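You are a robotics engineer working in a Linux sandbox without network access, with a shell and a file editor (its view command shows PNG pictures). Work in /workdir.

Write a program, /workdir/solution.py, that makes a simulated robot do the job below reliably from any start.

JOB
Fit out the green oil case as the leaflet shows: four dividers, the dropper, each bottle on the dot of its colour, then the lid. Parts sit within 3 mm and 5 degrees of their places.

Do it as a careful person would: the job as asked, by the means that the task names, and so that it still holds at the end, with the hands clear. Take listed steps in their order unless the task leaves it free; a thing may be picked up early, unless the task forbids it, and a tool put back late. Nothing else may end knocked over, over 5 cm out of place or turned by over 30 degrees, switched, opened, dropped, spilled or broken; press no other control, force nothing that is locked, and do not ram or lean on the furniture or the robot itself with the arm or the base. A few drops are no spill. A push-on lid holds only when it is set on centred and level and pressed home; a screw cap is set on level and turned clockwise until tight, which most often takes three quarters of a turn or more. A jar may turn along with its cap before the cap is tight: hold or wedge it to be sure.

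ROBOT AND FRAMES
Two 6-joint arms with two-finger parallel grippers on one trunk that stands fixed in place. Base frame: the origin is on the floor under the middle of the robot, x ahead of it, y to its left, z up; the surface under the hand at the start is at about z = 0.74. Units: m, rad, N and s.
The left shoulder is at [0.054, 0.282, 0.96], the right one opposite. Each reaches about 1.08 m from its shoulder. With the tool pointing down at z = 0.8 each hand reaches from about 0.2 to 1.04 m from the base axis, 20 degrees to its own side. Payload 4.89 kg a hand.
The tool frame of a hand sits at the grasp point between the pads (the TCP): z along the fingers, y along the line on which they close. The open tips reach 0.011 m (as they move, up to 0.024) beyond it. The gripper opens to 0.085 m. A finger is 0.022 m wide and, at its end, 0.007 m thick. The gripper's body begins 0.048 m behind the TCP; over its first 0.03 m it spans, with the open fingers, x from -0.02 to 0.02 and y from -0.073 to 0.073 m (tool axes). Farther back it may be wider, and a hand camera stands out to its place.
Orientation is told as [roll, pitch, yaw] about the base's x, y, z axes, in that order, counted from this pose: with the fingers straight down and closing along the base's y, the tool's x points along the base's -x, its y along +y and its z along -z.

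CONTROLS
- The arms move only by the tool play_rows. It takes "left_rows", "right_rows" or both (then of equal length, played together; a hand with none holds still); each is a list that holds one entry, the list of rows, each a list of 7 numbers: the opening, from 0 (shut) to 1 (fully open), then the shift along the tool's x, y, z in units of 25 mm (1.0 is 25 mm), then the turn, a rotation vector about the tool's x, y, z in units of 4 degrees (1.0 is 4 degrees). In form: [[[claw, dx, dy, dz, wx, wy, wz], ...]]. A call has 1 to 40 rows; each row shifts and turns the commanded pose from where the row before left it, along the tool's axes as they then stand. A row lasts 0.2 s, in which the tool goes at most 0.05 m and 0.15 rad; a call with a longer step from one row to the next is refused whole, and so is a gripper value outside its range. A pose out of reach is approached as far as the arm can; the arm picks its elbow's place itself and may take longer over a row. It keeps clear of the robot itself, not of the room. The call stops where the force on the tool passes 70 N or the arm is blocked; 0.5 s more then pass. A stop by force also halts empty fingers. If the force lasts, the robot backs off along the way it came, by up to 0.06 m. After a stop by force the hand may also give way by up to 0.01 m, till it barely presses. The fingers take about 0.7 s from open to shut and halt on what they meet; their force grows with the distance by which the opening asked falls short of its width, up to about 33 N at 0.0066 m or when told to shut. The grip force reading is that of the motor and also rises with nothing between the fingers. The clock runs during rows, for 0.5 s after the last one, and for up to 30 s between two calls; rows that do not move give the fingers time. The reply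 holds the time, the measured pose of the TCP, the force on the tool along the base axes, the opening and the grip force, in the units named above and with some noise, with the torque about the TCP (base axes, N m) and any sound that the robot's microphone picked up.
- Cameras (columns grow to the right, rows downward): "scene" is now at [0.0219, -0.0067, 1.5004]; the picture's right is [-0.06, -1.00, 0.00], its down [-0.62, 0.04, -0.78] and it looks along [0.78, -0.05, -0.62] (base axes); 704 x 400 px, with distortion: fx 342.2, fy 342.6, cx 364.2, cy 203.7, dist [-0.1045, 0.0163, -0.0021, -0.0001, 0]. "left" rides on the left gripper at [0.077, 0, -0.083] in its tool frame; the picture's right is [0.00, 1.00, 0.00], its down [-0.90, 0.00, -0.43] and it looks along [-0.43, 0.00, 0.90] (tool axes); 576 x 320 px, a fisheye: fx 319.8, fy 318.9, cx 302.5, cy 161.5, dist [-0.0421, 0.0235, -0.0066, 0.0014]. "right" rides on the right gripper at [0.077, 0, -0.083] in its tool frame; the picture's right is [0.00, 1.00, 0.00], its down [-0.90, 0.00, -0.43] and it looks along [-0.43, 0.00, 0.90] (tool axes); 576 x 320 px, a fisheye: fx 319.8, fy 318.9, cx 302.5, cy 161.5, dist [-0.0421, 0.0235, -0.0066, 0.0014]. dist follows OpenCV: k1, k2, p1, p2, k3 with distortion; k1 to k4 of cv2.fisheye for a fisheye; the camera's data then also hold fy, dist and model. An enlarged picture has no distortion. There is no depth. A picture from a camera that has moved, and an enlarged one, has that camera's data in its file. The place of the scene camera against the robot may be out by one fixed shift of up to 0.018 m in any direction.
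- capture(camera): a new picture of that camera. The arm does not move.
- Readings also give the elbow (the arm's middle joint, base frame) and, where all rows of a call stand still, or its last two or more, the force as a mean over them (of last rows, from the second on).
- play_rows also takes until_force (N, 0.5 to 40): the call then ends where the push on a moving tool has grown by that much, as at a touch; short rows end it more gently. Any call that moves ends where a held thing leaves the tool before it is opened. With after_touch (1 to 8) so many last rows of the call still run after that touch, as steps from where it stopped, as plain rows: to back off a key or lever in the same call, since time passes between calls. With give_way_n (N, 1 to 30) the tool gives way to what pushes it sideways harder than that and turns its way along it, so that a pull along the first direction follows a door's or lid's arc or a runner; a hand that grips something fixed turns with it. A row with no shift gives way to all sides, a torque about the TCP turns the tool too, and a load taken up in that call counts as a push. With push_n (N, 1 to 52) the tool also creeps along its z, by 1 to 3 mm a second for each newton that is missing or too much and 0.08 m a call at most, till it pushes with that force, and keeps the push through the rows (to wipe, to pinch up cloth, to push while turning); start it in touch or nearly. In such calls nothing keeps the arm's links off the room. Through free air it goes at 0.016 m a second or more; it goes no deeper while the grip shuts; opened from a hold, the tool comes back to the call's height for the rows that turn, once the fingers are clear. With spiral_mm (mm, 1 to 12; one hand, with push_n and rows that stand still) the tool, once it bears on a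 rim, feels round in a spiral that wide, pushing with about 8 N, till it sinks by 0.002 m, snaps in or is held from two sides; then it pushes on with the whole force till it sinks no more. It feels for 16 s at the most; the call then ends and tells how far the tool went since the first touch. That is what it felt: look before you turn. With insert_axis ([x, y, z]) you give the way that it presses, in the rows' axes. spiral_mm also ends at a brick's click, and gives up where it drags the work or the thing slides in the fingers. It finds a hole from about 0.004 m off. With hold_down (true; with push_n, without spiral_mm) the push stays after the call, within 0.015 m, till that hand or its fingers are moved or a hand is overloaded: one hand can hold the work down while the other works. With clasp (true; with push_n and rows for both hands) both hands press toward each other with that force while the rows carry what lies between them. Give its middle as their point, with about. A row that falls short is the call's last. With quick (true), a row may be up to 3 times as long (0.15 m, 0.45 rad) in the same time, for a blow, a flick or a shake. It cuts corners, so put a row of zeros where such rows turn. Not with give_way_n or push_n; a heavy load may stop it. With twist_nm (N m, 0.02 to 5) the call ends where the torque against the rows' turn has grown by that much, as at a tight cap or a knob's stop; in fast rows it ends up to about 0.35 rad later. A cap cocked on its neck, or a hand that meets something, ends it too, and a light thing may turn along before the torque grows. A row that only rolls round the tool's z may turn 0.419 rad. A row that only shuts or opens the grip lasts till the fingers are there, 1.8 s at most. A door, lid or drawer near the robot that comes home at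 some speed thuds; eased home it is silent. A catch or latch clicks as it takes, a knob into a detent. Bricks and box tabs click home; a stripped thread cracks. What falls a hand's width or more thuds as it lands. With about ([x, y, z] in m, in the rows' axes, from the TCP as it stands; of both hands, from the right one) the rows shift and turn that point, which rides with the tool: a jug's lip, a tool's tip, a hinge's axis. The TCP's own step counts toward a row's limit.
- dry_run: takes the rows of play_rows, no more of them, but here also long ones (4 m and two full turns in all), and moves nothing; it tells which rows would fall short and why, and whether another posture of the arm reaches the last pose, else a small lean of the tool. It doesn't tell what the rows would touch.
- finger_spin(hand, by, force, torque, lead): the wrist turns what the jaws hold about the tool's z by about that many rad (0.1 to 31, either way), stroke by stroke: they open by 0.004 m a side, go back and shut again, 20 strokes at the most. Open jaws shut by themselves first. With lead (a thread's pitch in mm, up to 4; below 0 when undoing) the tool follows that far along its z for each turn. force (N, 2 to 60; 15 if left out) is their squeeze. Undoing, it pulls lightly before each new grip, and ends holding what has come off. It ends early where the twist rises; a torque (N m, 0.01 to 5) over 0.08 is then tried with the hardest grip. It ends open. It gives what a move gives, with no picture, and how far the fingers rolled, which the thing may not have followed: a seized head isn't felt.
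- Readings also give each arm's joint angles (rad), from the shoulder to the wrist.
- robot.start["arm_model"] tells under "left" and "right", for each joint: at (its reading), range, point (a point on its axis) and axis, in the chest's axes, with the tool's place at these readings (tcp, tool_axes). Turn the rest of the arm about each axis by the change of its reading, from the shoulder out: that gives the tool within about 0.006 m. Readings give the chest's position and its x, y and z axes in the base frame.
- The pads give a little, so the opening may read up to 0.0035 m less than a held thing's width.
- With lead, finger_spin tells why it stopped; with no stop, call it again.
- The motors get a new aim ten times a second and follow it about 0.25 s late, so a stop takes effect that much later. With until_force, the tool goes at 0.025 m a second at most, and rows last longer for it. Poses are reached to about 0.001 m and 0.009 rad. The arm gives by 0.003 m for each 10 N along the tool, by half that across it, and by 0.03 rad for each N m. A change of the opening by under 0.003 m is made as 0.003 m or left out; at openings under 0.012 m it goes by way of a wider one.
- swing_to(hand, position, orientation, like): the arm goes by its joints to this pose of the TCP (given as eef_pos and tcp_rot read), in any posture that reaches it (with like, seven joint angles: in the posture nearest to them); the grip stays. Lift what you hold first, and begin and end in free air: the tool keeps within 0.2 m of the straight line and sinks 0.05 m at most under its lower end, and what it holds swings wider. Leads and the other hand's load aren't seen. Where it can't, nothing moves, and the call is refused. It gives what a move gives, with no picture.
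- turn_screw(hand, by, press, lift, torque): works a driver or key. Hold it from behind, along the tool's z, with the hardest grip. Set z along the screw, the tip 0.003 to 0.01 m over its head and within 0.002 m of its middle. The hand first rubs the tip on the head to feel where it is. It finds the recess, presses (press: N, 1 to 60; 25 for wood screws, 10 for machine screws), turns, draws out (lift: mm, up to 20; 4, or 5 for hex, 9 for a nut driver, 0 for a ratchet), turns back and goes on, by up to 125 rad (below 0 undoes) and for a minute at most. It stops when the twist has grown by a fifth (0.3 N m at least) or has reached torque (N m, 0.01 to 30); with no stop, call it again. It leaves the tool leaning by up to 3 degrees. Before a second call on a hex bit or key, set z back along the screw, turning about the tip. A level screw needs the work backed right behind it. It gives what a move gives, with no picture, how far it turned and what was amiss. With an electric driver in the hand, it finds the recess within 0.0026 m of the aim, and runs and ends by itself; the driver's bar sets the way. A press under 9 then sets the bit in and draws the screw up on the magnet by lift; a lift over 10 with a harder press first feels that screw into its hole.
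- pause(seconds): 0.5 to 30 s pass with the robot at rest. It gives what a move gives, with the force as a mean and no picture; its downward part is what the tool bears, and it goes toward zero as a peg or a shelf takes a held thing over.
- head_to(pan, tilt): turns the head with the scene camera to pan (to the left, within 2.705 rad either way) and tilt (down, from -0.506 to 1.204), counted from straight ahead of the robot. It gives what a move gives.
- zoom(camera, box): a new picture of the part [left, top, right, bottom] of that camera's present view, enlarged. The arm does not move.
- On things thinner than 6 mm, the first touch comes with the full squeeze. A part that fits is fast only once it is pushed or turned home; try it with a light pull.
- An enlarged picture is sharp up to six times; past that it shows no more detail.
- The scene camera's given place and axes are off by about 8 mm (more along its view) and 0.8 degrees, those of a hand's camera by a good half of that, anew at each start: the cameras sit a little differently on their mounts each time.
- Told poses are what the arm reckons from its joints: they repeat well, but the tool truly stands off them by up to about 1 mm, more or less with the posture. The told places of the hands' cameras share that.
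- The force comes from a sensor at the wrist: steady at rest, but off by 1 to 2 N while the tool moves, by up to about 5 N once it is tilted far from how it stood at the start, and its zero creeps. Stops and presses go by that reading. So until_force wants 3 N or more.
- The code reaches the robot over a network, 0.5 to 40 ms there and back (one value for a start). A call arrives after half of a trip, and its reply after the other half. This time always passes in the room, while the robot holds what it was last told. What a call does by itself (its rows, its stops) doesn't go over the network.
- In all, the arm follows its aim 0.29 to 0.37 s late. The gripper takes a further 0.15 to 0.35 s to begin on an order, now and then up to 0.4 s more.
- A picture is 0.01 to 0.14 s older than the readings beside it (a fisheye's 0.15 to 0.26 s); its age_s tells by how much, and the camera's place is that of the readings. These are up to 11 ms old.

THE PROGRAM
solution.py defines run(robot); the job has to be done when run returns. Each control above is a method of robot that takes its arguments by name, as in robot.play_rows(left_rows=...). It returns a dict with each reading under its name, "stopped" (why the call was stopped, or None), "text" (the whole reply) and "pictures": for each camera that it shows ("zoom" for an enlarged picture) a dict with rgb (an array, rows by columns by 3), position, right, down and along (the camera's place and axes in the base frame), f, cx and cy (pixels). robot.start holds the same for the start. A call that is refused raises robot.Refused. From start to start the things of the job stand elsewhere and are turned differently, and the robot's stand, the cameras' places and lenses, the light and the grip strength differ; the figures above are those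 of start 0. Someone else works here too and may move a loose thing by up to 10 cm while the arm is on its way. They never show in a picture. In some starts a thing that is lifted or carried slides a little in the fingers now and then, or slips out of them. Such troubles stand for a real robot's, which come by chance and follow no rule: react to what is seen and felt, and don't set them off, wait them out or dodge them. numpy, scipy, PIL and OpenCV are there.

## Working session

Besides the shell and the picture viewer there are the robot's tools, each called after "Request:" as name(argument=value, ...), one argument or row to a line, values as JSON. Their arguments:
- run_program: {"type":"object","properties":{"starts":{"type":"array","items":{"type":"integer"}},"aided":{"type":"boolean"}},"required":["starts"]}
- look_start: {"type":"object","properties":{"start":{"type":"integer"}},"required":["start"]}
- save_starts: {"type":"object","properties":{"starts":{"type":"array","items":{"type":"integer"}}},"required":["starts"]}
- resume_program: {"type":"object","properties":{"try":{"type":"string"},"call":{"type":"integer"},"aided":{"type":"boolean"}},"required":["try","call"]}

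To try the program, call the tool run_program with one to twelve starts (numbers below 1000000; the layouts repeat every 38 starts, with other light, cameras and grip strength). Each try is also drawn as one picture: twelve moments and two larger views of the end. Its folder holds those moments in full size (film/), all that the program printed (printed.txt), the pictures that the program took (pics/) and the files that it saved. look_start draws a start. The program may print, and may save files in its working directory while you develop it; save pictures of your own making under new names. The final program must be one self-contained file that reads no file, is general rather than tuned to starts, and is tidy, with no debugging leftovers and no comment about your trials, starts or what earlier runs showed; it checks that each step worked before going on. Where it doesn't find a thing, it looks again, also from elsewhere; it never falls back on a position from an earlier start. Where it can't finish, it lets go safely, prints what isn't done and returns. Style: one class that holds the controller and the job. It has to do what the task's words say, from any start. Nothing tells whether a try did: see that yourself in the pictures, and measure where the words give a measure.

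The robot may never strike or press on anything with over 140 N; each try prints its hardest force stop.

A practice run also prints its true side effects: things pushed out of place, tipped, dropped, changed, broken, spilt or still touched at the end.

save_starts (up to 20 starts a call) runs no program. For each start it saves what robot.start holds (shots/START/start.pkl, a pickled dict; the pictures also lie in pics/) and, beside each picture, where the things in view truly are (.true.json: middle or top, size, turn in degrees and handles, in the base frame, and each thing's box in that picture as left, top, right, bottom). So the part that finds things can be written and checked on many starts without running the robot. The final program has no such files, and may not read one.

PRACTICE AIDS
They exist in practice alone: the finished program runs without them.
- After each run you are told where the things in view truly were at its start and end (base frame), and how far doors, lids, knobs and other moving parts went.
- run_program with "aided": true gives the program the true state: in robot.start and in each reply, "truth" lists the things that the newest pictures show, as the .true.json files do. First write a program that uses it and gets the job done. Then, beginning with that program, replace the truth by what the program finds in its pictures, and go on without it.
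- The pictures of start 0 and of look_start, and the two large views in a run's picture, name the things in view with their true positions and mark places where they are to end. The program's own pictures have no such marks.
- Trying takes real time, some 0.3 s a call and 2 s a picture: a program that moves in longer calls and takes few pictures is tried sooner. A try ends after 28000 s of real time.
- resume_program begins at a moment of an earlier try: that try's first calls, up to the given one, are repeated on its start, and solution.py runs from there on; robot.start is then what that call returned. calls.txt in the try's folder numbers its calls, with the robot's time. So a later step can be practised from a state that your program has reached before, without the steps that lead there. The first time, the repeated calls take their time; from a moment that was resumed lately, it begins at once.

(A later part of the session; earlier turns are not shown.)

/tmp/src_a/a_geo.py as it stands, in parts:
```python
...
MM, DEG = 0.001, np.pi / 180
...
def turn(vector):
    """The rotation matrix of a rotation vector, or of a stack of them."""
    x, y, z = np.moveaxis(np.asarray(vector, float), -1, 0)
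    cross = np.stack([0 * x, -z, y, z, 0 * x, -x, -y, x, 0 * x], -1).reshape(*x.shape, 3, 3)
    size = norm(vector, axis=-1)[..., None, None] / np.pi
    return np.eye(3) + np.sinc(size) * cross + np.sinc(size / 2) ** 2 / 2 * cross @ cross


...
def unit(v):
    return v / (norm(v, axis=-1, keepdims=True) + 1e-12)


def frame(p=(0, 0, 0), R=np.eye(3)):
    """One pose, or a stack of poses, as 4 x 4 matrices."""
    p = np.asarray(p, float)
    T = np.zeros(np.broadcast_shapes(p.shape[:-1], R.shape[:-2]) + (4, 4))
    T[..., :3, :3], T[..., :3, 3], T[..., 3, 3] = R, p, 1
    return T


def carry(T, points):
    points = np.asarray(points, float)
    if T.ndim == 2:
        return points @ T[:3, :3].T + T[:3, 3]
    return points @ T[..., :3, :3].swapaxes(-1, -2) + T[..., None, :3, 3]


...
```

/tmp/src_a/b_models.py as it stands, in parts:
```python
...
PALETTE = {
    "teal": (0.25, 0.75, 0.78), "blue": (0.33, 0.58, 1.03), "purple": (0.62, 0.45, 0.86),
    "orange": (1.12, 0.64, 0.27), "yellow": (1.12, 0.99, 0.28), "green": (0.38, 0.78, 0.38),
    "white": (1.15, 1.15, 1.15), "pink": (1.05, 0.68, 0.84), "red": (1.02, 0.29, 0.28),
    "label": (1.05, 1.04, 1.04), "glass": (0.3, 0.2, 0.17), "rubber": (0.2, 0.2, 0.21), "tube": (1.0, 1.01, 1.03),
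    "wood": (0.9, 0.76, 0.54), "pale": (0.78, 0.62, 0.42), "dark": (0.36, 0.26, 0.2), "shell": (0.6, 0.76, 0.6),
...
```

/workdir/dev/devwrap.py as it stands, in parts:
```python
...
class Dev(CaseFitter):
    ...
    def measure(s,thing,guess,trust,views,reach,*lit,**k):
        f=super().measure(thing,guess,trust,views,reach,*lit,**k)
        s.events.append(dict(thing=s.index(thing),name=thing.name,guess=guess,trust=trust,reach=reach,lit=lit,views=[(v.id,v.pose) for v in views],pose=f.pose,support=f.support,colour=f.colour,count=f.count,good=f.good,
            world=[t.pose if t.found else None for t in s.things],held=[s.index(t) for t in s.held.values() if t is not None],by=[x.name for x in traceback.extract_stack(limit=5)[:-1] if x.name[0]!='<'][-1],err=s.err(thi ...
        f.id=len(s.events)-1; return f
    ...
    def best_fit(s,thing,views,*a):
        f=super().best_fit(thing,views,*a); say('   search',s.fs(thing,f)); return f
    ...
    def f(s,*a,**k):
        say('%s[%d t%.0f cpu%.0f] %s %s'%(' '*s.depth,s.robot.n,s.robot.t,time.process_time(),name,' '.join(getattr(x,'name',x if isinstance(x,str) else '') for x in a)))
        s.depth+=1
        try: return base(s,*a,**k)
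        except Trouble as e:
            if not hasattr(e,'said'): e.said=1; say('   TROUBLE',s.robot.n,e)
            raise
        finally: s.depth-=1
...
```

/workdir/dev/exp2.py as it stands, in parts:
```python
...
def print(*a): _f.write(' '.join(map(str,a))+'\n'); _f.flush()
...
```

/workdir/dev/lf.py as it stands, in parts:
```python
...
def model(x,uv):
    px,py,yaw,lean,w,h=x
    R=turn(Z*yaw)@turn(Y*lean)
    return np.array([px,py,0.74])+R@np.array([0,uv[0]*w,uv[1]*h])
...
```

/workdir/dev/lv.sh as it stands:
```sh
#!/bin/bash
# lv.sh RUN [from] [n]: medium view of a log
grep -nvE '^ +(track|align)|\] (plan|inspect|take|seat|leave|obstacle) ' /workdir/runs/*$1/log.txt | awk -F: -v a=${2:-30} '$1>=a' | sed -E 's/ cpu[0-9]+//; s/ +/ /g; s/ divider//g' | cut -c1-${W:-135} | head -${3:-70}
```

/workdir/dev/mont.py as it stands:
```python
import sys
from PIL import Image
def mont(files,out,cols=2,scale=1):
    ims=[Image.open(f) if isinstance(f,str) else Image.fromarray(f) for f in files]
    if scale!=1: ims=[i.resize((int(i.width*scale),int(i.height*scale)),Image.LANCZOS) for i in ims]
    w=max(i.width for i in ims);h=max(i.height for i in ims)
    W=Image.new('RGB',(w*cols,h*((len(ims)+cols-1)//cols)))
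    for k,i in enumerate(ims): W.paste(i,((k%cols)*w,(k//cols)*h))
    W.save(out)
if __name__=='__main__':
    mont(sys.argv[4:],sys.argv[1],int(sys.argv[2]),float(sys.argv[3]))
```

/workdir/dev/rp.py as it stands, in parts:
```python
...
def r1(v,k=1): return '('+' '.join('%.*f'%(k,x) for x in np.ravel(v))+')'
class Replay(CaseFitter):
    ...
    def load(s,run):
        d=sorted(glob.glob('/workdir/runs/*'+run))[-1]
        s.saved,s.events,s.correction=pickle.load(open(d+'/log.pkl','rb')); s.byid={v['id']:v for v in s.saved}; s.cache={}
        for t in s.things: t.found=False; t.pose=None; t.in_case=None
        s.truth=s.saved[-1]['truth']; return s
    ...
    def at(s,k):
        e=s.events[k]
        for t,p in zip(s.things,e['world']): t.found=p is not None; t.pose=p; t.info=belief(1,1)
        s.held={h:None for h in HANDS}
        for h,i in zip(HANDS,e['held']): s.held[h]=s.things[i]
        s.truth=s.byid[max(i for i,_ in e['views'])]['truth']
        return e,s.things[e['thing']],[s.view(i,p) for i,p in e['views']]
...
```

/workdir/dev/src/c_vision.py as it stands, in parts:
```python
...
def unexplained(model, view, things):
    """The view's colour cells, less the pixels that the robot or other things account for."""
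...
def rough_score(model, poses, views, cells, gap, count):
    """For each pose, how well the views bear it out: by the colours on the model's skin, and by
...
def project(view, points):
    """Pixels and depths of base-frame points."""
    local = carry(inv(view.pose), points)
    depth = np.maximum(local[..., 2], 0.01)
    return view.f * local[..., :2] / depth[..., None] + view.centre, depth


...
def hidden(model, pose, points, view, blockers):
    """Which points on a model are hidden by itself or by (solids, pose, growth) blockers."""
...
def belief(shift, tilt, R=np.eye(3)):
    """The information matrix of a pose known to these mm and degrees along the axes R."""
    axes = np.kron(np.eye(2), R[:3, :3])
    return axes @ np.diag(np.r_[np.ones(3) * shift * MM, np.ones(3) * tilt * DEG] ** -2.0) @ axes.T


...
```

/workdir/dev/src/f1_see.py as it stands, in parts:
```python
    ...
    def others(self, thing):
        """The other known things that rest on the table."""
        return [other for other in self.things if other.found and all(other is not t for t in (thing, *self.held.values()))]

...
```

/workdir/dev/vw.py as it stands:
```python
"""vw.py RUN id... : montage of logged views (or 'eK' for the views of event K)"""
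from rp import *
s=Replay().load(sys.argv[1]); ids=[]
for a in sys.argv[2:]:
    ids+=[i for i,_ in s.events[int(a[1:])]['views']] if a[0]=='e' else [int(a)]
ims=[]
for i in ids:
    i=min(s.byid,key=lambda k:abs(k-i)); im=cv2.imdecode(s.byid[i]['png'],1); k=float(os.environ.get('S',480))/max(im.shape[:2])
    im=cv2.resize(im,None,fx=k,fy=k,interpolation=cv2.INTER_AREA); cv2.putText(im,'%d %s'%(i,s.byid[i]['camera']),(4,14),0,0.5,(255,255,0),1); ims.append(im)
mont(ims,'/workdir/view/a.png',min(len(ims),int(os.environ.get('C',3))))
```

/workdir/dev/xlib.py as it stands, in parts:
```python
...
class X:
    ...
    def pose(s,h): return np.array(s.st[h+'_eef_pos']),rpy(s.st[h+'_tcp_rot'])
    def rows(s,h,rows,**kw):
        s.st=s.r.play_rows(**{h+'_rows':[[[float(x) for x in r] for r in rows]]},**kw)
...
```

View /workdir/view/a.png

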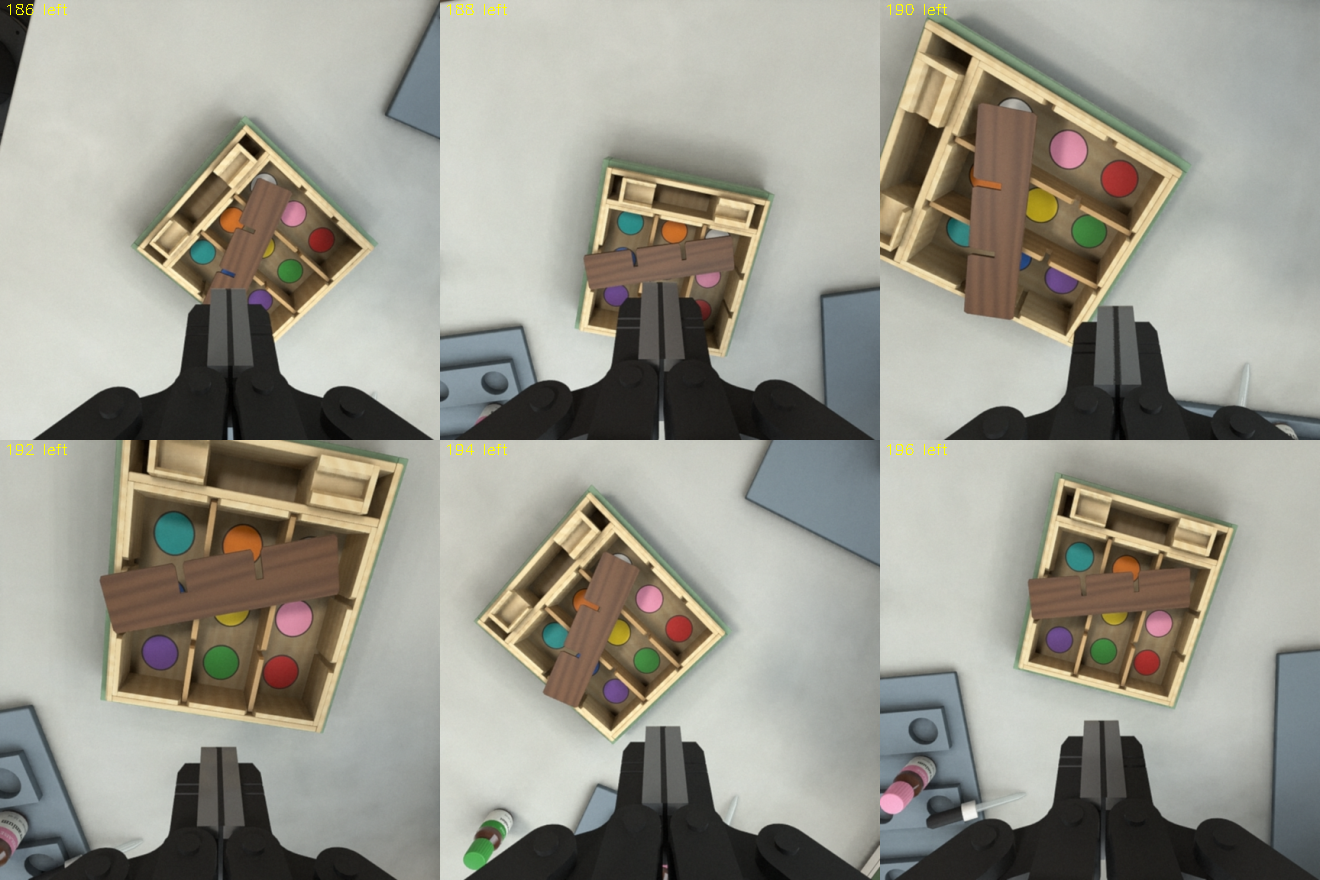

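```bash
cd /workdir; for d in runs/01[5-9]* runs/02[0-2]*; do grep -nE -B3 "left the tool" $d/log.txt | grep -E "take |seat |leave |left the tool|put_down|hand_over" | sed -E 's/ cpu[0-9]+//; s/ +/ /g; s/; the commanded.*//' | tr '\n' '|' | sed "s#^#$(basename $d) #" | cut -c1-600; echo; done | grep -v '^$'; sed -n 1,12p runs/017_start38/calls.txt | cut -c1-200
```

```text
015_start0 38- [64 t128] leave right |39: STOP stopped in row 7 (right hand): the held thing left the tool|57: STOP stopped in row 5 (left hand): the held thing left the tool|
016_start0 34: STOP stopped in row 4 (right hand): the held thing left the tool|217: STOP stopped in row 5 (left hand): the held thing left the tool|333: STOP stopped in row 4 (left hand): the held thing left the tool|448: STOP stopped in row 5 (right hand): the held thing left the tool|723: STOP stopped in row 6 (left hand): the held thing left the tool|
017_start38 129: STOP stopped in row 3 (right hand): the held thing left the tool|
017_start40 34: STOP stopped in row 6 (left hand): the held thing left the tool|
017_start42 34: STOP stopped in row 6 (right hand): the held thing left the tool|231: STOP stopped in row 5 (right hand): the held thing left the tool|245: STOP stopped in row 6 (right hand): the held thing left the tool|
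022_start0 112: STOP stopped in row 4 (left hand): the held thing left the tool|216- [423 t746] seat left |217: STOP stopped in row 6 (left hand): the held thing left the tool|
022_start13 224-[265 t601] put_down left|225- [265 t601] leave left |226: STOP stopped in row 5 (left hand): the held thing left the tool|272: STOP stopped in row 6 (right hand): the held thing left the tool|
022_start5 176: STOP stopped in row 5 (left hand): the held thing left the tool|
1 4.3 s play_rows
2 6.5 s play_rows
3 7.6 s head_to
4 7.6 s capture
5 7.7 s zoom
6 8.1 s zoom
7 8.2 s zoom
8 8.4 s zoom
9 8.5 s zoom
10 14.2 s play_rows
11 14.2 s zoom
12 17.3 s play_rowsgrep: runs/018_start49/log.txt: No such file or directory
```

```bash
cd /workdir; W=150 dev/lv.sh 022_start5 191 48
```

```text
191: DROP dark 0.0
192: TROUBLE 345 the dark slipped out of the fingers
193:[345 t640] install dark
195: [345 t640] find dark
196: search dark #475 ok s0.75 c1.00 n560 at(0.807 0.260 0.753) err(0.3 -1.3 -2.0) tilt 111.8/111 dyaw -0.1
197: search dark #483 ok s0.81 c1.00 n709 at(0.807 0.260 0.754) err(0.1 -1.4 -1.1) tilt 111.8/111 dyaw -0.1
203: [353 t653] push dark
204:[359 t674] install dark
206: search dark #497 ok s0.78 c1.00 n476 at(0.818 0.250 0.749) err(0.9 -0.8 -0.1) tilt 90.2/90 dyaw 0.1
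210: move cost 138 seat
212: way left cost 8+110 open 53 lean -180 w 30 q (-6 52 68 0 0 86)
215: touch -0.9 (-0.3 0.5 1.6)
216: TROUBLE 374 the fingers did not get hold of the dark
217:[374 t707] install dark
219: [374 t707] find dark
220: search dark #514 ok s0.51 c0.67 n315 at(0.691 -0.018 0.766) err(65.0 -10.7 -13.0) !! tilt 15.7/91 dyaw -20.5
221: search dark #526 ok s0.80 c0.99 n506 at(0.841 0.250 0.751) err(-2.6 -1.2 2.4) !! tilt 91.5/90 dyaw -2.0
222: search dark #530 ok s0.76 c0.99 n940 at(0.844 0.250 0.749) err(-0.4 -1.0 0.5) tilt 91.7/90 dyaw -0.3
223: search dark #546 ok s0.81 c1.00 n375 at(0.844 0.250 0.750) err(0.1 -0.9 0.6) tilt 91.0/90 dyaw -0.2
227: search dark #554 ok s0.46 c0.81 n101 at(0.965 0.192 0.766) err(120.8 -59.3 17.0) !! tilt 135.3/90 dyaw -1.1
228: [405 t760] find dark
229: search dark: none
230: search dark #573 ok s0.40 c0.74 n834 at(0.671 -0.005 0.765) err(44.8 1.6 -13.6) !! tilt 19.0/91 dyaw -24.7
231: search dark #585 ok s0.41 c0.74 n618 at(0.552 0.031 0.761) err(-74.4 37.9 -18.1) !! tilt 145.3/91 dyaw -23.9
232: search lid: none
233: [431 t804] find lid
234: search lid #602 ok s0.76 c1.00 n571 at(0.933 0.342 0.779) err(0.2 -1.4 -0.9) tilt 4.0/4 dyaw 0.6
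236: move cost 83 seat
238: way left cost 8+55 open 53 lean -180 w 30 q (-6 56 61 0 0 85)
241: touch 4.5 (-0.5 0.4 0.7)
242: TROUBLE 442 the fingers did not get hold of the dark
243:[442 t831] install dark
245: search dark #608 ok s0.80 c1.00 n488 at(0.844 0.250 0.748) err(0.3 -0.9 -0.6) tilt 90.8/90 dyaw -0.4
249: move cost 82 seat
251: way left cost 7+55 open 53 lean -180 w 30 q (-6 56 61 -0 -0 86)
254: touch 5.4 (-0.5 0.9 1.0)
255: TROUBLE 454 the fingers did not get hold of the dark
256:[454 t854] install dark
258: search dark #627 ok s0.81 c1.00 n501 at(0.844 0.250 0.749) err(-0.2 -1.0 -0.2) tilt 84.2/90 dyaw -0.3
263: move cost 82 seat
265: way left cost 7+55 open 54 lean -0 w 30 q (-6 56 62 -0 -0 86)
268: touch 5.2 (-0.7 0.2 1.1)
269: TROUBLE 465 the fingers did not get hold of the dark
270:[465 t877] install dark
272: search dark #640 ok s0.83 c1.00 n489 at(0.844 0.250 0.749) err(-0.4 -1.0 0.3) tilt 84.0/90 dyaw -0.3
276: move cost 83 seat
278: way left cost 8+55 open 54 lean -0 w 30 q (-6 56 62 0 0 86)
281: touch 5.0 (-1.0 0.3 0.8)
```

```bash
cd /workdir/dev; sed -n 204,216p ../runs/022_start5/log.txt | cut -c1-160;  S=440 C=3 ./py vw.py 022_start5 e497 366 e608 450; echo done
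```

```text
[359 t674 cpu137] install dark divider
 [359 t674 cpu137] inspect dark divider
   search dark divider #497 ok s0.78 c1.00 n476 at(0.818 0.250 0.749) err(0.9 -0.8 -0.1) tilt 90.2/90 dyaw 0.1
   track rack #507 ok s0.66 c1.00 n341 at(0.824 0.259 0.740)
   track lid #508 ok s0.66 c1.00 n225 at(0.908 0.341 0.779) err(0.9 -1.0 -1.1) tilt 4.0/4 dyaw 0.3
 [364 t687 cpu139] plan dark divider
   move cost 138 seat
 [364 t687 cpu139] take dark divider 
   way left cost 8+110 open 53 lean -180 w 30 q (-6 52 68 0 0 86)
   track dark divider #509 ok s0.87 c0.91 n244 at(0.817 0.250 0.749) err(0.3 -0.7 -0.0) tilt 90.2/90 dyaw 0.2
   align (0.6 0.3 0.0) (-0.1 -0.1 0.0) x2 (-0.5 0.2 0.1) (-0.1 -0.1 0.0)
   touch -0.9 (-0.3 0.5 1.6)
   TROUBLE 374 the fingers did not get hold of the dark divider
done
```

View /workdir/view/a.png

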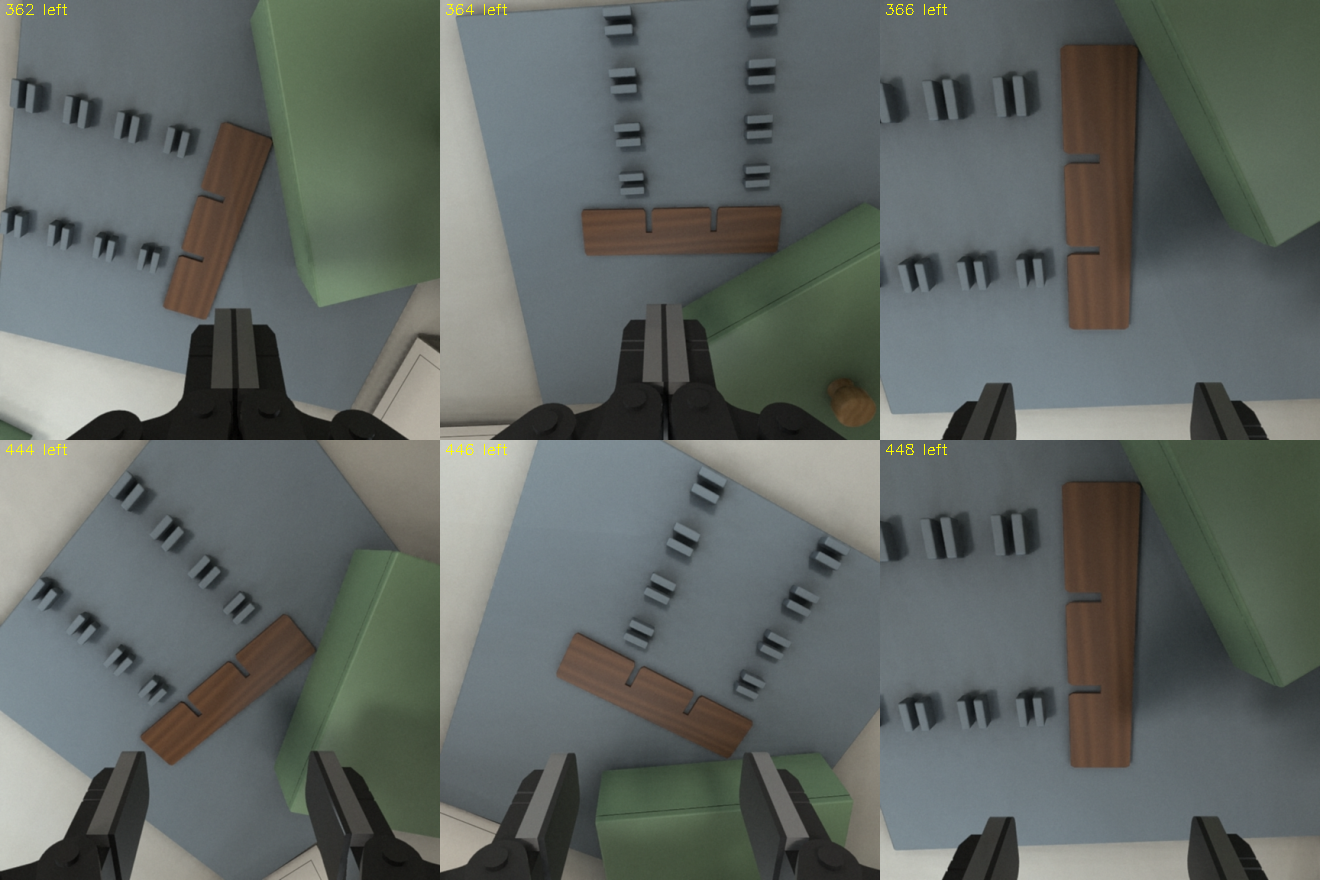

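```bash
cd /workdir/dev; cat > mkbench.py <<'E'
"""mkbench.py OUT RUN... : list the searches for parts in logs, with the true pose where it is in view"""
from rp import *
def true_poses(t,x):
    c=np.array(x['centre']); tilt=x['tilt']*DEG; yaw=x['yaw']*DEG
    if t.kind=='divider':
        out=[]
        for a in np.r_[np.arange(0,360,180),np.arange(-30,31,10),np.arange(150,211,10)]*DEG:
            R=turn(np.array([np.cos(yaw+a),np.sin(yaw+a),0])*tilt); R=R@turn(Z*yaw)
            R=turn(Z*(yaw-np.arctan2(R[1,0],R[0,0])))@R; out.append(frame(c,R))
        if 60<x['tilt']<120: out+=[frame(c,turn(Z*yaw)@turn(Y*p*DEG)@turn(X*sg*tilt)) for p in (-25,-15,-8,8,15,25) for sg in (1,-1)]
        return out
    if t.kind=='dropper': return [frame(c,turn(Z*(yaw+a*DEG))@turn(X*p*DEG)) for a in (90,270) for p in (90,70,110,50,130)]
    if t.kind=='lid': return [frame(c,turn(np.array([np.cos(a),np.sin(a),0])*tilt)@turn(Z*yaw))@frame((0,0,-0.0325)) for a in np.arange(12)*30*DEG]
    return [frame(c,turn(Z*a)@turn(X*tilt)) for a in np.arange(24)*15*DEG]
cases=[]
for run in sys.argv[2:]:
    s=Replay().load(run); last=None; seen={}
    for k,e in enumerate(s.events):
        key=(e['thing'],tuple(i for i,_ in e['views']))
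        if e['by']!='loose_fit' or key==last or not 4<=e['thing']<len(s.things): continue
        last=key; t=s.things[e['thing']]
        if max(key[1])<55: continue
        truth=sum([s.byid[i]['truth'] for i in sorted(key[1])[::-1][:1]],[])
        known=[p[:3,3] for j,p in enumerate(e['world']) if p is not None and j!=e['thing'] and j<len(s.things) and s.things[j].name==t.name]
        xs=[x for x in truth if x['name']==t.name and all(norm(x['centre']-p)>0.008 for p in known)]
        if t.kind=='divider' and any(x['tilt']<3 and abs(x['centre'][2]-0.763)<0.001 for x in xs) and len(xs)==1: continue
        s.cache={}; e,t,vs=s.at(k)
        best=None
        for x in xs:
            ps=true_poses(t,x); n=sum(np.mean(~hidden(t.model,ps[0],carry(ps[0],t.model.points[:100]),v,[]))>0.15 for v in vs)
            if not n: continue
            cells=[unexplained(t.model,v,[]) for v in vs]; sc=rough_score(t.model,np.array(ps),vs,cells,1.5*MM,200)
            fs=[s.measure(t,ps[i],belief(1.5,5),vs,4*MM) for i in np.argsort(-sc)[:4]]; f=max(fs,key=lambda f:f.merit)
            if best is None or f.merit>best[0].merit: best=(f,x,n)
        tag=None if best is None else tuple(np.round(best[1]['centre'],2))
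        seen[(e['thing'],tag)]=seen.get((e['thing'],tag),0)+1
        if seen[(e['thing'],tag)]>(6 if best else 3): continue
        cases.append(dict(run=run,k=k,name=t.name,views=len(vs),pose=best and best[0].pose,centre=best and np.array(best[1]['centre']),tilt=best and best[1]['tilt'],shown=best and best[2],fit=best and (best[0].support,best[0].colour,best[0].count)))
        print(run,k,len(vs),best and (best[2],r1(best[1]['centre'],3),s.fs(t,best[0])),flush=True)
pickle.dump(cases,open(sys.argv[1],'wb'))
E
(./py mkbench.py b1.pkl 022_start0 022_start1 022_start3 > b1.txt 2>&1 &) ; ./py mkbench.py b2.pkl 022_start5 022_start6 022_start13 > b2.txt 2>&1; sleep 20; wc -l b1.txt b2.txt; cat b1.txt b2.txt | grep -v None | sed -E "s/022_start//; s/ divider//; s/['(),]//g" | awk '{key=$1" "$5" "$6" "$7; if(c[key]++<2) print}' | cut -c1-110 | head -70
```

```text
   77 b1.txt
   91 b2.txt
  168 total
0 177 2 np.int642 0.646 0.037 0.768 pale ok s0.87 c0.99 n528 err-1.0 0.8 -0.4 tilt 100.0/100
0 188 4 np.int642 0.646 0.037 0.768 pale ok s0.80 c0.99 n546 err-0.7 -0.5 -0.9 tilt 100.0/100
0 285 2 np.int642 0.768 0.259 0.763 pale ok s0.89 c0.99 n506 err-1.1 0.6 -0.8 tilt 0.4/0
0 296 2 np.int642 0.613 0.132 0.756 pale ok s0.89 c1.00 n661 err-1.1 0.6 -0.3 tilt 98.5/101
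0 306 2 np.int642 0.613 0.132 0.756 pale ok s0.89 c1.00 n552 err-1.2 0.4 -0.3 tilt 100.0/101
0 318 2 np.int641 0.642 0.037 0.767 pale ok s0.72 c0.88 n301 err-0.5 1.0 0.2 tilt 98.0/98
0 329 4 np.int642 0.642 0.037 0.767 pale ok s0.80 c0.99 n539 err-0.4 -0.3 -0.6 tilt 98.1/98
0 339 2 np.int642 0.637 0.265 0.741 pale ok s0.90 c1.00 n460 err-1.4 1.1 -0.3 tilt 88.9/90
0 349 2 np.int642 0.637 0.265 0.741 pale ok s0.94 c1.00 n409 err-1.6 0.7 -0.6 tilt 91.1/90
0 397 4 np.int642 0.628 0.035 0.768 pale ok s0.77 c1.00 n420 err-0.9 -0.6 -1.0 tilt 76.7/77
0 408 12 np.int644 0.628 0.035 0.768 pale ok s0.79 c1.00 n958 err-1.0 -0.0 -1.3 tilt 76.6/77
0 485 2 np.int642 0.607 0.243 0.755 pale ok s0.88 c1.00 n458 err-1.5 0.6 -1.0 tilt 0.6/0
0 521 2 np.int642 0.615 0.287 0.755 pale ok s0.82 c1.00 n384 err-0.9 0.9 -0.6 tilt 0.3/1
0 533 2 np.int642 0.644 0.185 0.741 pale ok s0.90 c1.00 n449 err-0.7 0.8 -0.2 tilt 87.5/90
0 543 2 np.int642 0.644 0.185 0.741 pale ok s0.94 c1.00 n413 err-0.5 0.6 -0.9 tilt 91.1/90
0 592 2 np.int642 0.590 -0.351 0.755 pale ok s0.84 c1.00 n441 err-0.6 0.0 -1.1 tilt 0.5/0
0 629 4 np.int642 0.628 0.030 0.767 pale ok s0.80 c0.99 n442 err-0.8 -0.2 -0.8 tilt 69.3/69
0 640 12 np.int644 0.628 0.030 0.767 pale ok s0.80 c1.00 n1009 err-0.8 0.2 -1.6 tilt 69.2/69
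0 717 2 np.int642 0.590 -0.351 0.755 pale ok s0.83 c1.00 n438 err-0.9 -0.0 -1.0 tilt 0.4/0
0 751 2 np.int642 0.589 -0.351 0.755 pale ok s0.77 c1.00 n434 err-0.8 0.1 -1.2 tilt 0.5/0
0 788 2 np.int642 0.849 0.010 0.755 pale ok s0.82 c1.00 n423 err-0.8 -0.1 -1.0 tilt 0.3/0
1 175 2 np.int642 0.563 0.075 0.766 pale ok s0.87 c1.00 n540 err0.6 0.3 -0.8 tilt 90.3/90
1 185 2 np.int642 0.563 0.075 0.766 pale ok s0.77 c1.00 n663 err0.5 0.3 -0.8 tilt 90.5/90
1 230 2 np.int642 0.666 0.053 0.755 pale ok s0.84 c1.00 n465 err0.5 0.4 -0.4 tilt 0.2/0
1 240 2 np.int642 0.666 0.053 0.755 pale ok s0.86 c1.00 n471 err0.3 0.1 -0.6 tilt 0.4/0
1 275 2 np.int642 0.567 -0.024 0.783 dark ok s0.74 c0.96 n681 err0.7 1.0 -0.8 tilt 72.5/73
1 286 4 np.int642 0.567 -0.024 0.783 dark ok s0.71 c0.69 n533 err-0.2 0.6 -0.4 tilt 73.5/73
1 523 2 np.int642 0.782 0.195 0.763 dark ok s0.85 c0.99 n510 err0.7 0.9 -0.2 tilt 0.5/0
1 531 2 np.int642 0.721 0.081 0.763 dark ok s0.84 c0.99 n608 err0.9 0.8 -0.6 tilt 0.1/0
1 541 2 np.int642 0.721 0.081 0.763 dark ok s0.88 c1.00 n583 err0.9 0.5 -0.3 tilt 0.2/0
1 595 2 np.int642 0.813 -0.063 0.755 dark ok s0.83 c1.00 n345 err0.5 -0.0 -0.6 tilt 0.7/0
1 641 2 np.int642 0.813 -0.063 0.755 dark ok s0.85 c1.00 n443 err0.1 -0.7 -1.0 tilt 0.5/0
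1 679 4 np.int642 0.564 -0.025 0.784 dark ok s0.71 c0.69 n530 err-0.3 0.5 -0.5 tilt 71.6/71
1 689 12 np.int644 0.564 -0.025 0.784 dark ok s0.73 c0.82 n1012 err0.7 0.2 -1.7 tilt 71.5/71
3 179 2 np.int642 0.681 0.153 0.755 pale ok s0.83 c0.99 n485 err0.6 -0.2 -0.4 tilt 0.3/0
3 189 2 np.int642 0.681 0.153 0.755 pale ok s0.87 c1.00 n503 err0.7 -0.3 -0.4 tilt 0.5/0
3 226 2 np.int642 0.732 0.125 0.749 pale ok s0.81 c0.99 n545 err1.1 -0.1 -0.6 tilt 88.5/90
3 236 2 np.int642 0.732 0.125 0.749 pale ok s0.79 c0.99 n631 err1.0 -0.2 -0.3 tilt 90.0/90
3 284 2 np.int642 0.609 -0.020 0.780 dark ok s0.69 c0.99 n697 err0.9 0.1 -0.5 tilt 92.7/92
3 287 4 np.int642 0.609 -0.020 0.780 dark ok s0.70 c0.99 n756 err-0.4 -0.0 -0.4 tilt 91.7/92
3 517 2 np.int642 0.793 0.247 0.763 dark ok s0.85 c0.99 n516 err1.2 -0.3 -0.2 tilt 0.5/0
3 527 2 np.int642 0.754 0.122 0.749 dark ok s0.72 c1.00 n643 err0.8 0.2 -0.8 tilt 93.2/91
3 537 2 np.int642 0.754 0.122 0.749 dark ok s0.77 c1.00 n690 err1.1 0.0 -0.5 tilt 92.7/91
3 551 2 np.int642 0.822 0.060 0.741 dark ok s0.88 c1.00 n399 err0.4 -0.2 -0.2 tilt 90.9/90
3 564 2 np.int642 0.822 0.060 0.741 dark ok s0.86 c1.00 n473 err0.1 -0.2 -0.2 tilt 86.7/90
3 578 2 np.int642 0.810 0.066 0.741 dark ok s0.89 c1.00 n494 err0.2 -0.8 0.1 tilt 91.7/90
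3 797 2 np.int642 0.586 0.262 0.755 dark ok s0.72 c1.00 n471 err0.5 -0.8 -0.5 tilt 0.7/0
3 819 2 np.int642 0.822 -0.325 0.764 dropper BAD s0.23 c0.30 n205 err0.1 0.9 -1.4 tilt 41.3/9
3 825 2 np.int642 0.607 0.028 0.787 dropper BAD s0.29 c0.39 n304 err0.8 -1.5 1.0 tilt 42.0/75
3 834 2 np.int642 0.607 0.028 0.787 dropper BAD s0.28 c0.53 n306 err-0.4 -0.6 -3.8 !! tilt 43.5/75
5 176 2 np.int642 0.680 0.157 0.755 pale ok s0.85 c0.99 n478 err-0.1 -1.5 -1.2 tilt 1.0/1
5 186 2 np.int642 0.680 0.157 0.755 pale ok s0.87 c1.00 n437 err-0.0 -1.0 -0.7 tilt 1.1/1
5 224 2 np.int642 0.689 0.122 0.747 pale ok s0.84 c1.00 n616 err-0.1 -1.1 -0.8 tilt 94.3/94
5 234 2 np.int642 0.689 0.122 0.747 pale ok s0.78 c1.00 n593 err-0.2 -1.2 -0.4 tilt 94.4/94
5 281 2 np.int642 0.626 -0.007 0.779 dark ok s0.72 c0.98 n563 err-0.0 -0.6 0.1 tilt 92.9/91
5 291 2 np.int642 0.626 -0.007 0.779 dark ok s0.78 c1.00 n611 err0.0 -0.8 -0.8 tilt 91.1/91
5 443 2 np.int642 0.783 0.260 0.763 dark ok s0.85 c1.00 n494 err0.4 -1.4 -0.9 tilt 0.2/0
5 452 2 np.int642 0.783 0.260 0.763 dark ok s0.84 c0.99 n498 err0.4 -1.0 -0.4 tilt 0.2/0
5 473 2 np.int642 0.807 0.261 0.755 dark ok s0.76 c0.99 n636 err-0.1 -1.2 -0.8 tilt 111.6/111
5 483 2 np.int642 0.807 0.261 0.755 dark ok s0.81 c1.00 n709 err0.0 -1.3 -0.7 tilt 111.8/111
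5 496 2 np.int642 0.817 0.251 0.749 dark ok s0.78 c1.00 n476 err0.9 -0.8 -0.0 tilt 90.2/90
5 539 2 np.int642 0.844 0.251 0.749 dark ok s0.83 c1.00 n353 err0.2 -0.9 0.1 tilt 90.9/90
5 586 2 np.int642 0.933 0.343 0.780 lid ok s0.68 c1.00 n200 err0.7 -0.6 -1.5 tilt 4.0/4
5 596 2 np.int642 0.933 0.343 0.780 lid ok s0.75 c1.00 n581 err-0.2 -1.3 -0.8 tilt 4.0/4
5 607 2 np.int642 0.844 0.251 0.749 dark ok s0.79 c1.00 n488 err0.3 -0.9 -0.6 tilt 90.8/90
6 192 2 np.int642 0.698 0.249 0.759 pale ok s0.88 c1.00 n635 err0.1 -1.4 0.2 tilt 91.6/90
6 202 2 np.int642 0.698 0.249 0.759 pale ok s0.78 c1.00 n643 err0.1 -1.3 -0.3 tilt 89.8/90
6 280 2 np.int642 0.588 -0.189 0.755 pale ok s0.87 c0.99 n435 err-0.2 0.2 -0.2 tilt 0.9/0
6 317 2 np.int642 0.651 -0.007 0.761 pale ok s0.76 c0.96 n450 err0.0 0.2 0.4 tilt 0.9/0
6 327 2 np.int642 0.651 -0.007 0.761 pale ok s0.80 c1.00 n493 err0.3 -0.6 -0.9 tilt 0.4/0
```

```bash
cd /workdir/dev; sed -i 's/for a in (90,270) for p in (90,70,110,50,130)/for a in (0,90,180,270) for p in (90,75,105,60,120,45,135)/' mkbench.py; cat > colst.py <<'E'
from rp import *
cases=pickle.load(open('b1.pkl','rb'))+pickle.load(open('b2.pkl','rb'))
run=None; rows=[]
for c in cases:
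    if c['pose'] is None or 'divider' not in c['name'] or c['views']>4: continue
    if c['run']!=run: run=c['run']; s=Replay().load(run)
    s.cache={}; e,t,vs=s.at(c['k']); m=t.model
    for v in vs:
        p=carry(c['pose'],m.points); n=m.normals@c['pose'][:3,:3].T
        ok=(abs(m.normals[:,1])>0.9)&(np.sum(n*unit(v.pose[:3,3]-p),1)>0.3)&(abs(m.points[:,2])<0.012)
        ok[ok]=~hidden(m,c['pose'],p[ok],v,[(o.model.solids,o.pose,MM) for o in s.others(t)])
        if ok.sum()<60: continue
        u,w=project(v,p[ok])[0].round().astype(int).T
        rows.append((t.name,v.camera=='scene',n[ok,2].mean(),np.median(v.image[w,u],0),run))
for name in('pale divider','dark divider'):
  for sc in (0,1):
    for lo,hi in((-1,0.3),(0.3,0.85),(0.85,1.1)):
        a=np.array([r[3] for r in rows if r[0]==name and r[1]==sc and lo<=r[2]<hi])
        if len(a): l=a.mean(1); print(name,sc,lo,len(a),'level',np.percentile(l,[0,10,50,90,100]).round(2),'tint',np.median(a/l[:,None],0).round(2),np.std(a/l[:,None],0).round(2))
for k in('pale','dark','wood'): a=np.array(PALETTE[k]); print(k,a.mean().round(2),(a/a.mean()).round(2))
E
./py colst.py
```

```text
pale divider 0 -1 14 level [0.32 0.4  0.47 0.59 0.6 ] tint [1.29 1.01 0.7 ] [0.04 0.01 0.04]
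pale divider 0 0.3 20 level [0.59 0.64 0.68 0.71 0.71] tint [1.31 1.01 0.68] [0. 0. 0.]
pale divider 0 0.85 50 level [0.5  0.67 0.77 0.85 0.92] tint [1.28 1.02 0.7 ] [0.03 0.01 0.03]
pale divider 1 0.85 19 level [0.72 0.82 0.89 1.08 1.09] tint [1.23 1.01 0.77] [0.04 0.01 0.05]
dark divider 0 -1 11 level [0.22 0.22 0.26 0.28 0.37] tint [1.27 0.95 0.77] [0.04 0.01 0.03]
dark divider 0 0.85 60 level [0.4  0.43 0.5  0.6  0.78] tint [1.22 0.95 0.83] [0.05 0.01 0.05]
dark divider 1 -1 4 level [0.21 0.22 0.24 0.29 0.31] tint [1.41 0.95 0.64] [0.01 0.   0.01]
dark divider 1 0.85 40 level [0.44 0.61 0.72 0.9  0.94] tint [1.1  0.97 0.92] [0.11 0.02 0.1 ]
pale 0.61 [1.29 1.02 0.69]
dark 0.27 [1.32 0.95 0.73]
wood 0.73 [1.23 1.04 0.74]
```

```bash
cd /workdir/dev; cat > bench.py <<'E'
"""bench.py PKL... : rerun the searches; env SEL = python filter on c, V=1 verbose"""
from rp import *
cases=sum([pickle.load(open(p,'rb')) for p in sys.argv[1:]],[])
sel=eval('lambda c:'+os.environ.get('SEL','True')); run=None; n=dict(hit=0,miss=0,wrong=0,none=0,false=0); T=0; low=[]
for c in filter(sel,cases):
    if c['run']!=run: run=c['run']; s=Replay().load(run)
    s.cache={}; e,t,vs=s.at(c['k']); t.lost=1; t.found=False; s.rng=np.random.default_rng(int(os.environ.get('SEED',0)))
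    t0=time.time(); f=s.best_fit(t,vs); T+=time.time()-t0
    d=9 if f is None or c['pose'] is None else norm(carry(f.pose,(0,0,0.0325*(t.name=='lid')))-c['centre'])
    r=('none' if f is None else 'false') if c['pose'] is None else 'miss' if f is None else 'hit' if d<(0.005 if vs[0].camera!='scene' else 0.012) else 'wrong'
    n[r]+=1
    if r=='hit': low.append((round(f.support,2),round(f.colour,2)))
    if r not in('hit','none') or os.environ.get('V'):
        print(run[-7:].replace('start',''),c['k'],'v%d'%len(vs),r.upper(),c['pose'] is not None and 'true%s t%d s%.2f c%.2f'%(r1(c['centre'],3),c['tilt'],*c['fit'][:2]),'|',s.fs(t,f).replace(' divider',''),f and r1(f.pose[:3,3],3),flush=True)
print(n,'%.0fs'%T,'lowest hits',[(float(a),float(b)) for a,b in sorted(low,key=lambda x:x[0]*x[1])[:5]])
E
cat > b2x.sh <<'E'
#!/bin/bash
# two benchmark halves side by side
cd /workdir/dev; ./py bench.py ${A:-b1.pkl} > o1.txt 2>&1 & ./py bench.py ${B:-b2.pkl} > o2.txt 2>&1; wait; for f in o1.txt o2.txt; do head -n -1 $f | cut -c1-${W:-150} | head -${N:-14}; tail -1 $f; done
E
chmod +x b2x.sh; SEL="'divider' in c['name'] and (c['pose'] is None or c['tilt']>5)" N=3 ./b2x.sh
```

```text
_0 177 v2 WRONG true(0.646 0.037 0.768) t100 s0.87 c0.99 | pale ok s0.52 c0.92 n516 err(-61.8 -61.2 21.2) !! tilt 148.1/100 (0.584 -0.024 0.789)
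_0 188 v4 MISS true(0.646 0.037 0.768) t100 s0.80 c0.99 | pale: none None
_0 199 v12 MISS true(0.646 0.037 0.768) t100 s0.80 c0.99 | pale: none None
{'hit': 17, 'miss': 15, 'wrong': 21, 'none': 2, 'false': 1} 77s lowest hits [(0.55, 0.6), (0.71, 0.66), (0.74, 1.0), (0.77, 1.0), (0.78, 1.0)]
_5 281 v2 WRONG true(0.626 -0.007 0.779) t91 s0.72 c0.98 | dark ok s0.59 c0.75 n196 err(66.6 -12.0 -8.7) !! tilt 11.2/91 (0.693 -0.019 0.770)
_5 291 v2 MISS true(0.626 -0.007 0.779) t91 s0.78 c1.00 | dark: none None
_5 302 v2 MISS true(0.626 -0.007 0.779) t91 s0.76 c0.99 | dark: none None
{'hit': 34, 'miss': 7, 'wrong': 15, 'none': 8, 'false': 2} 94s lowest hits [(0.68, 0.96), (0.7, 0.98), (0.69, 1.0), (0.73, 1.0), (0.74, 1.0)]
```

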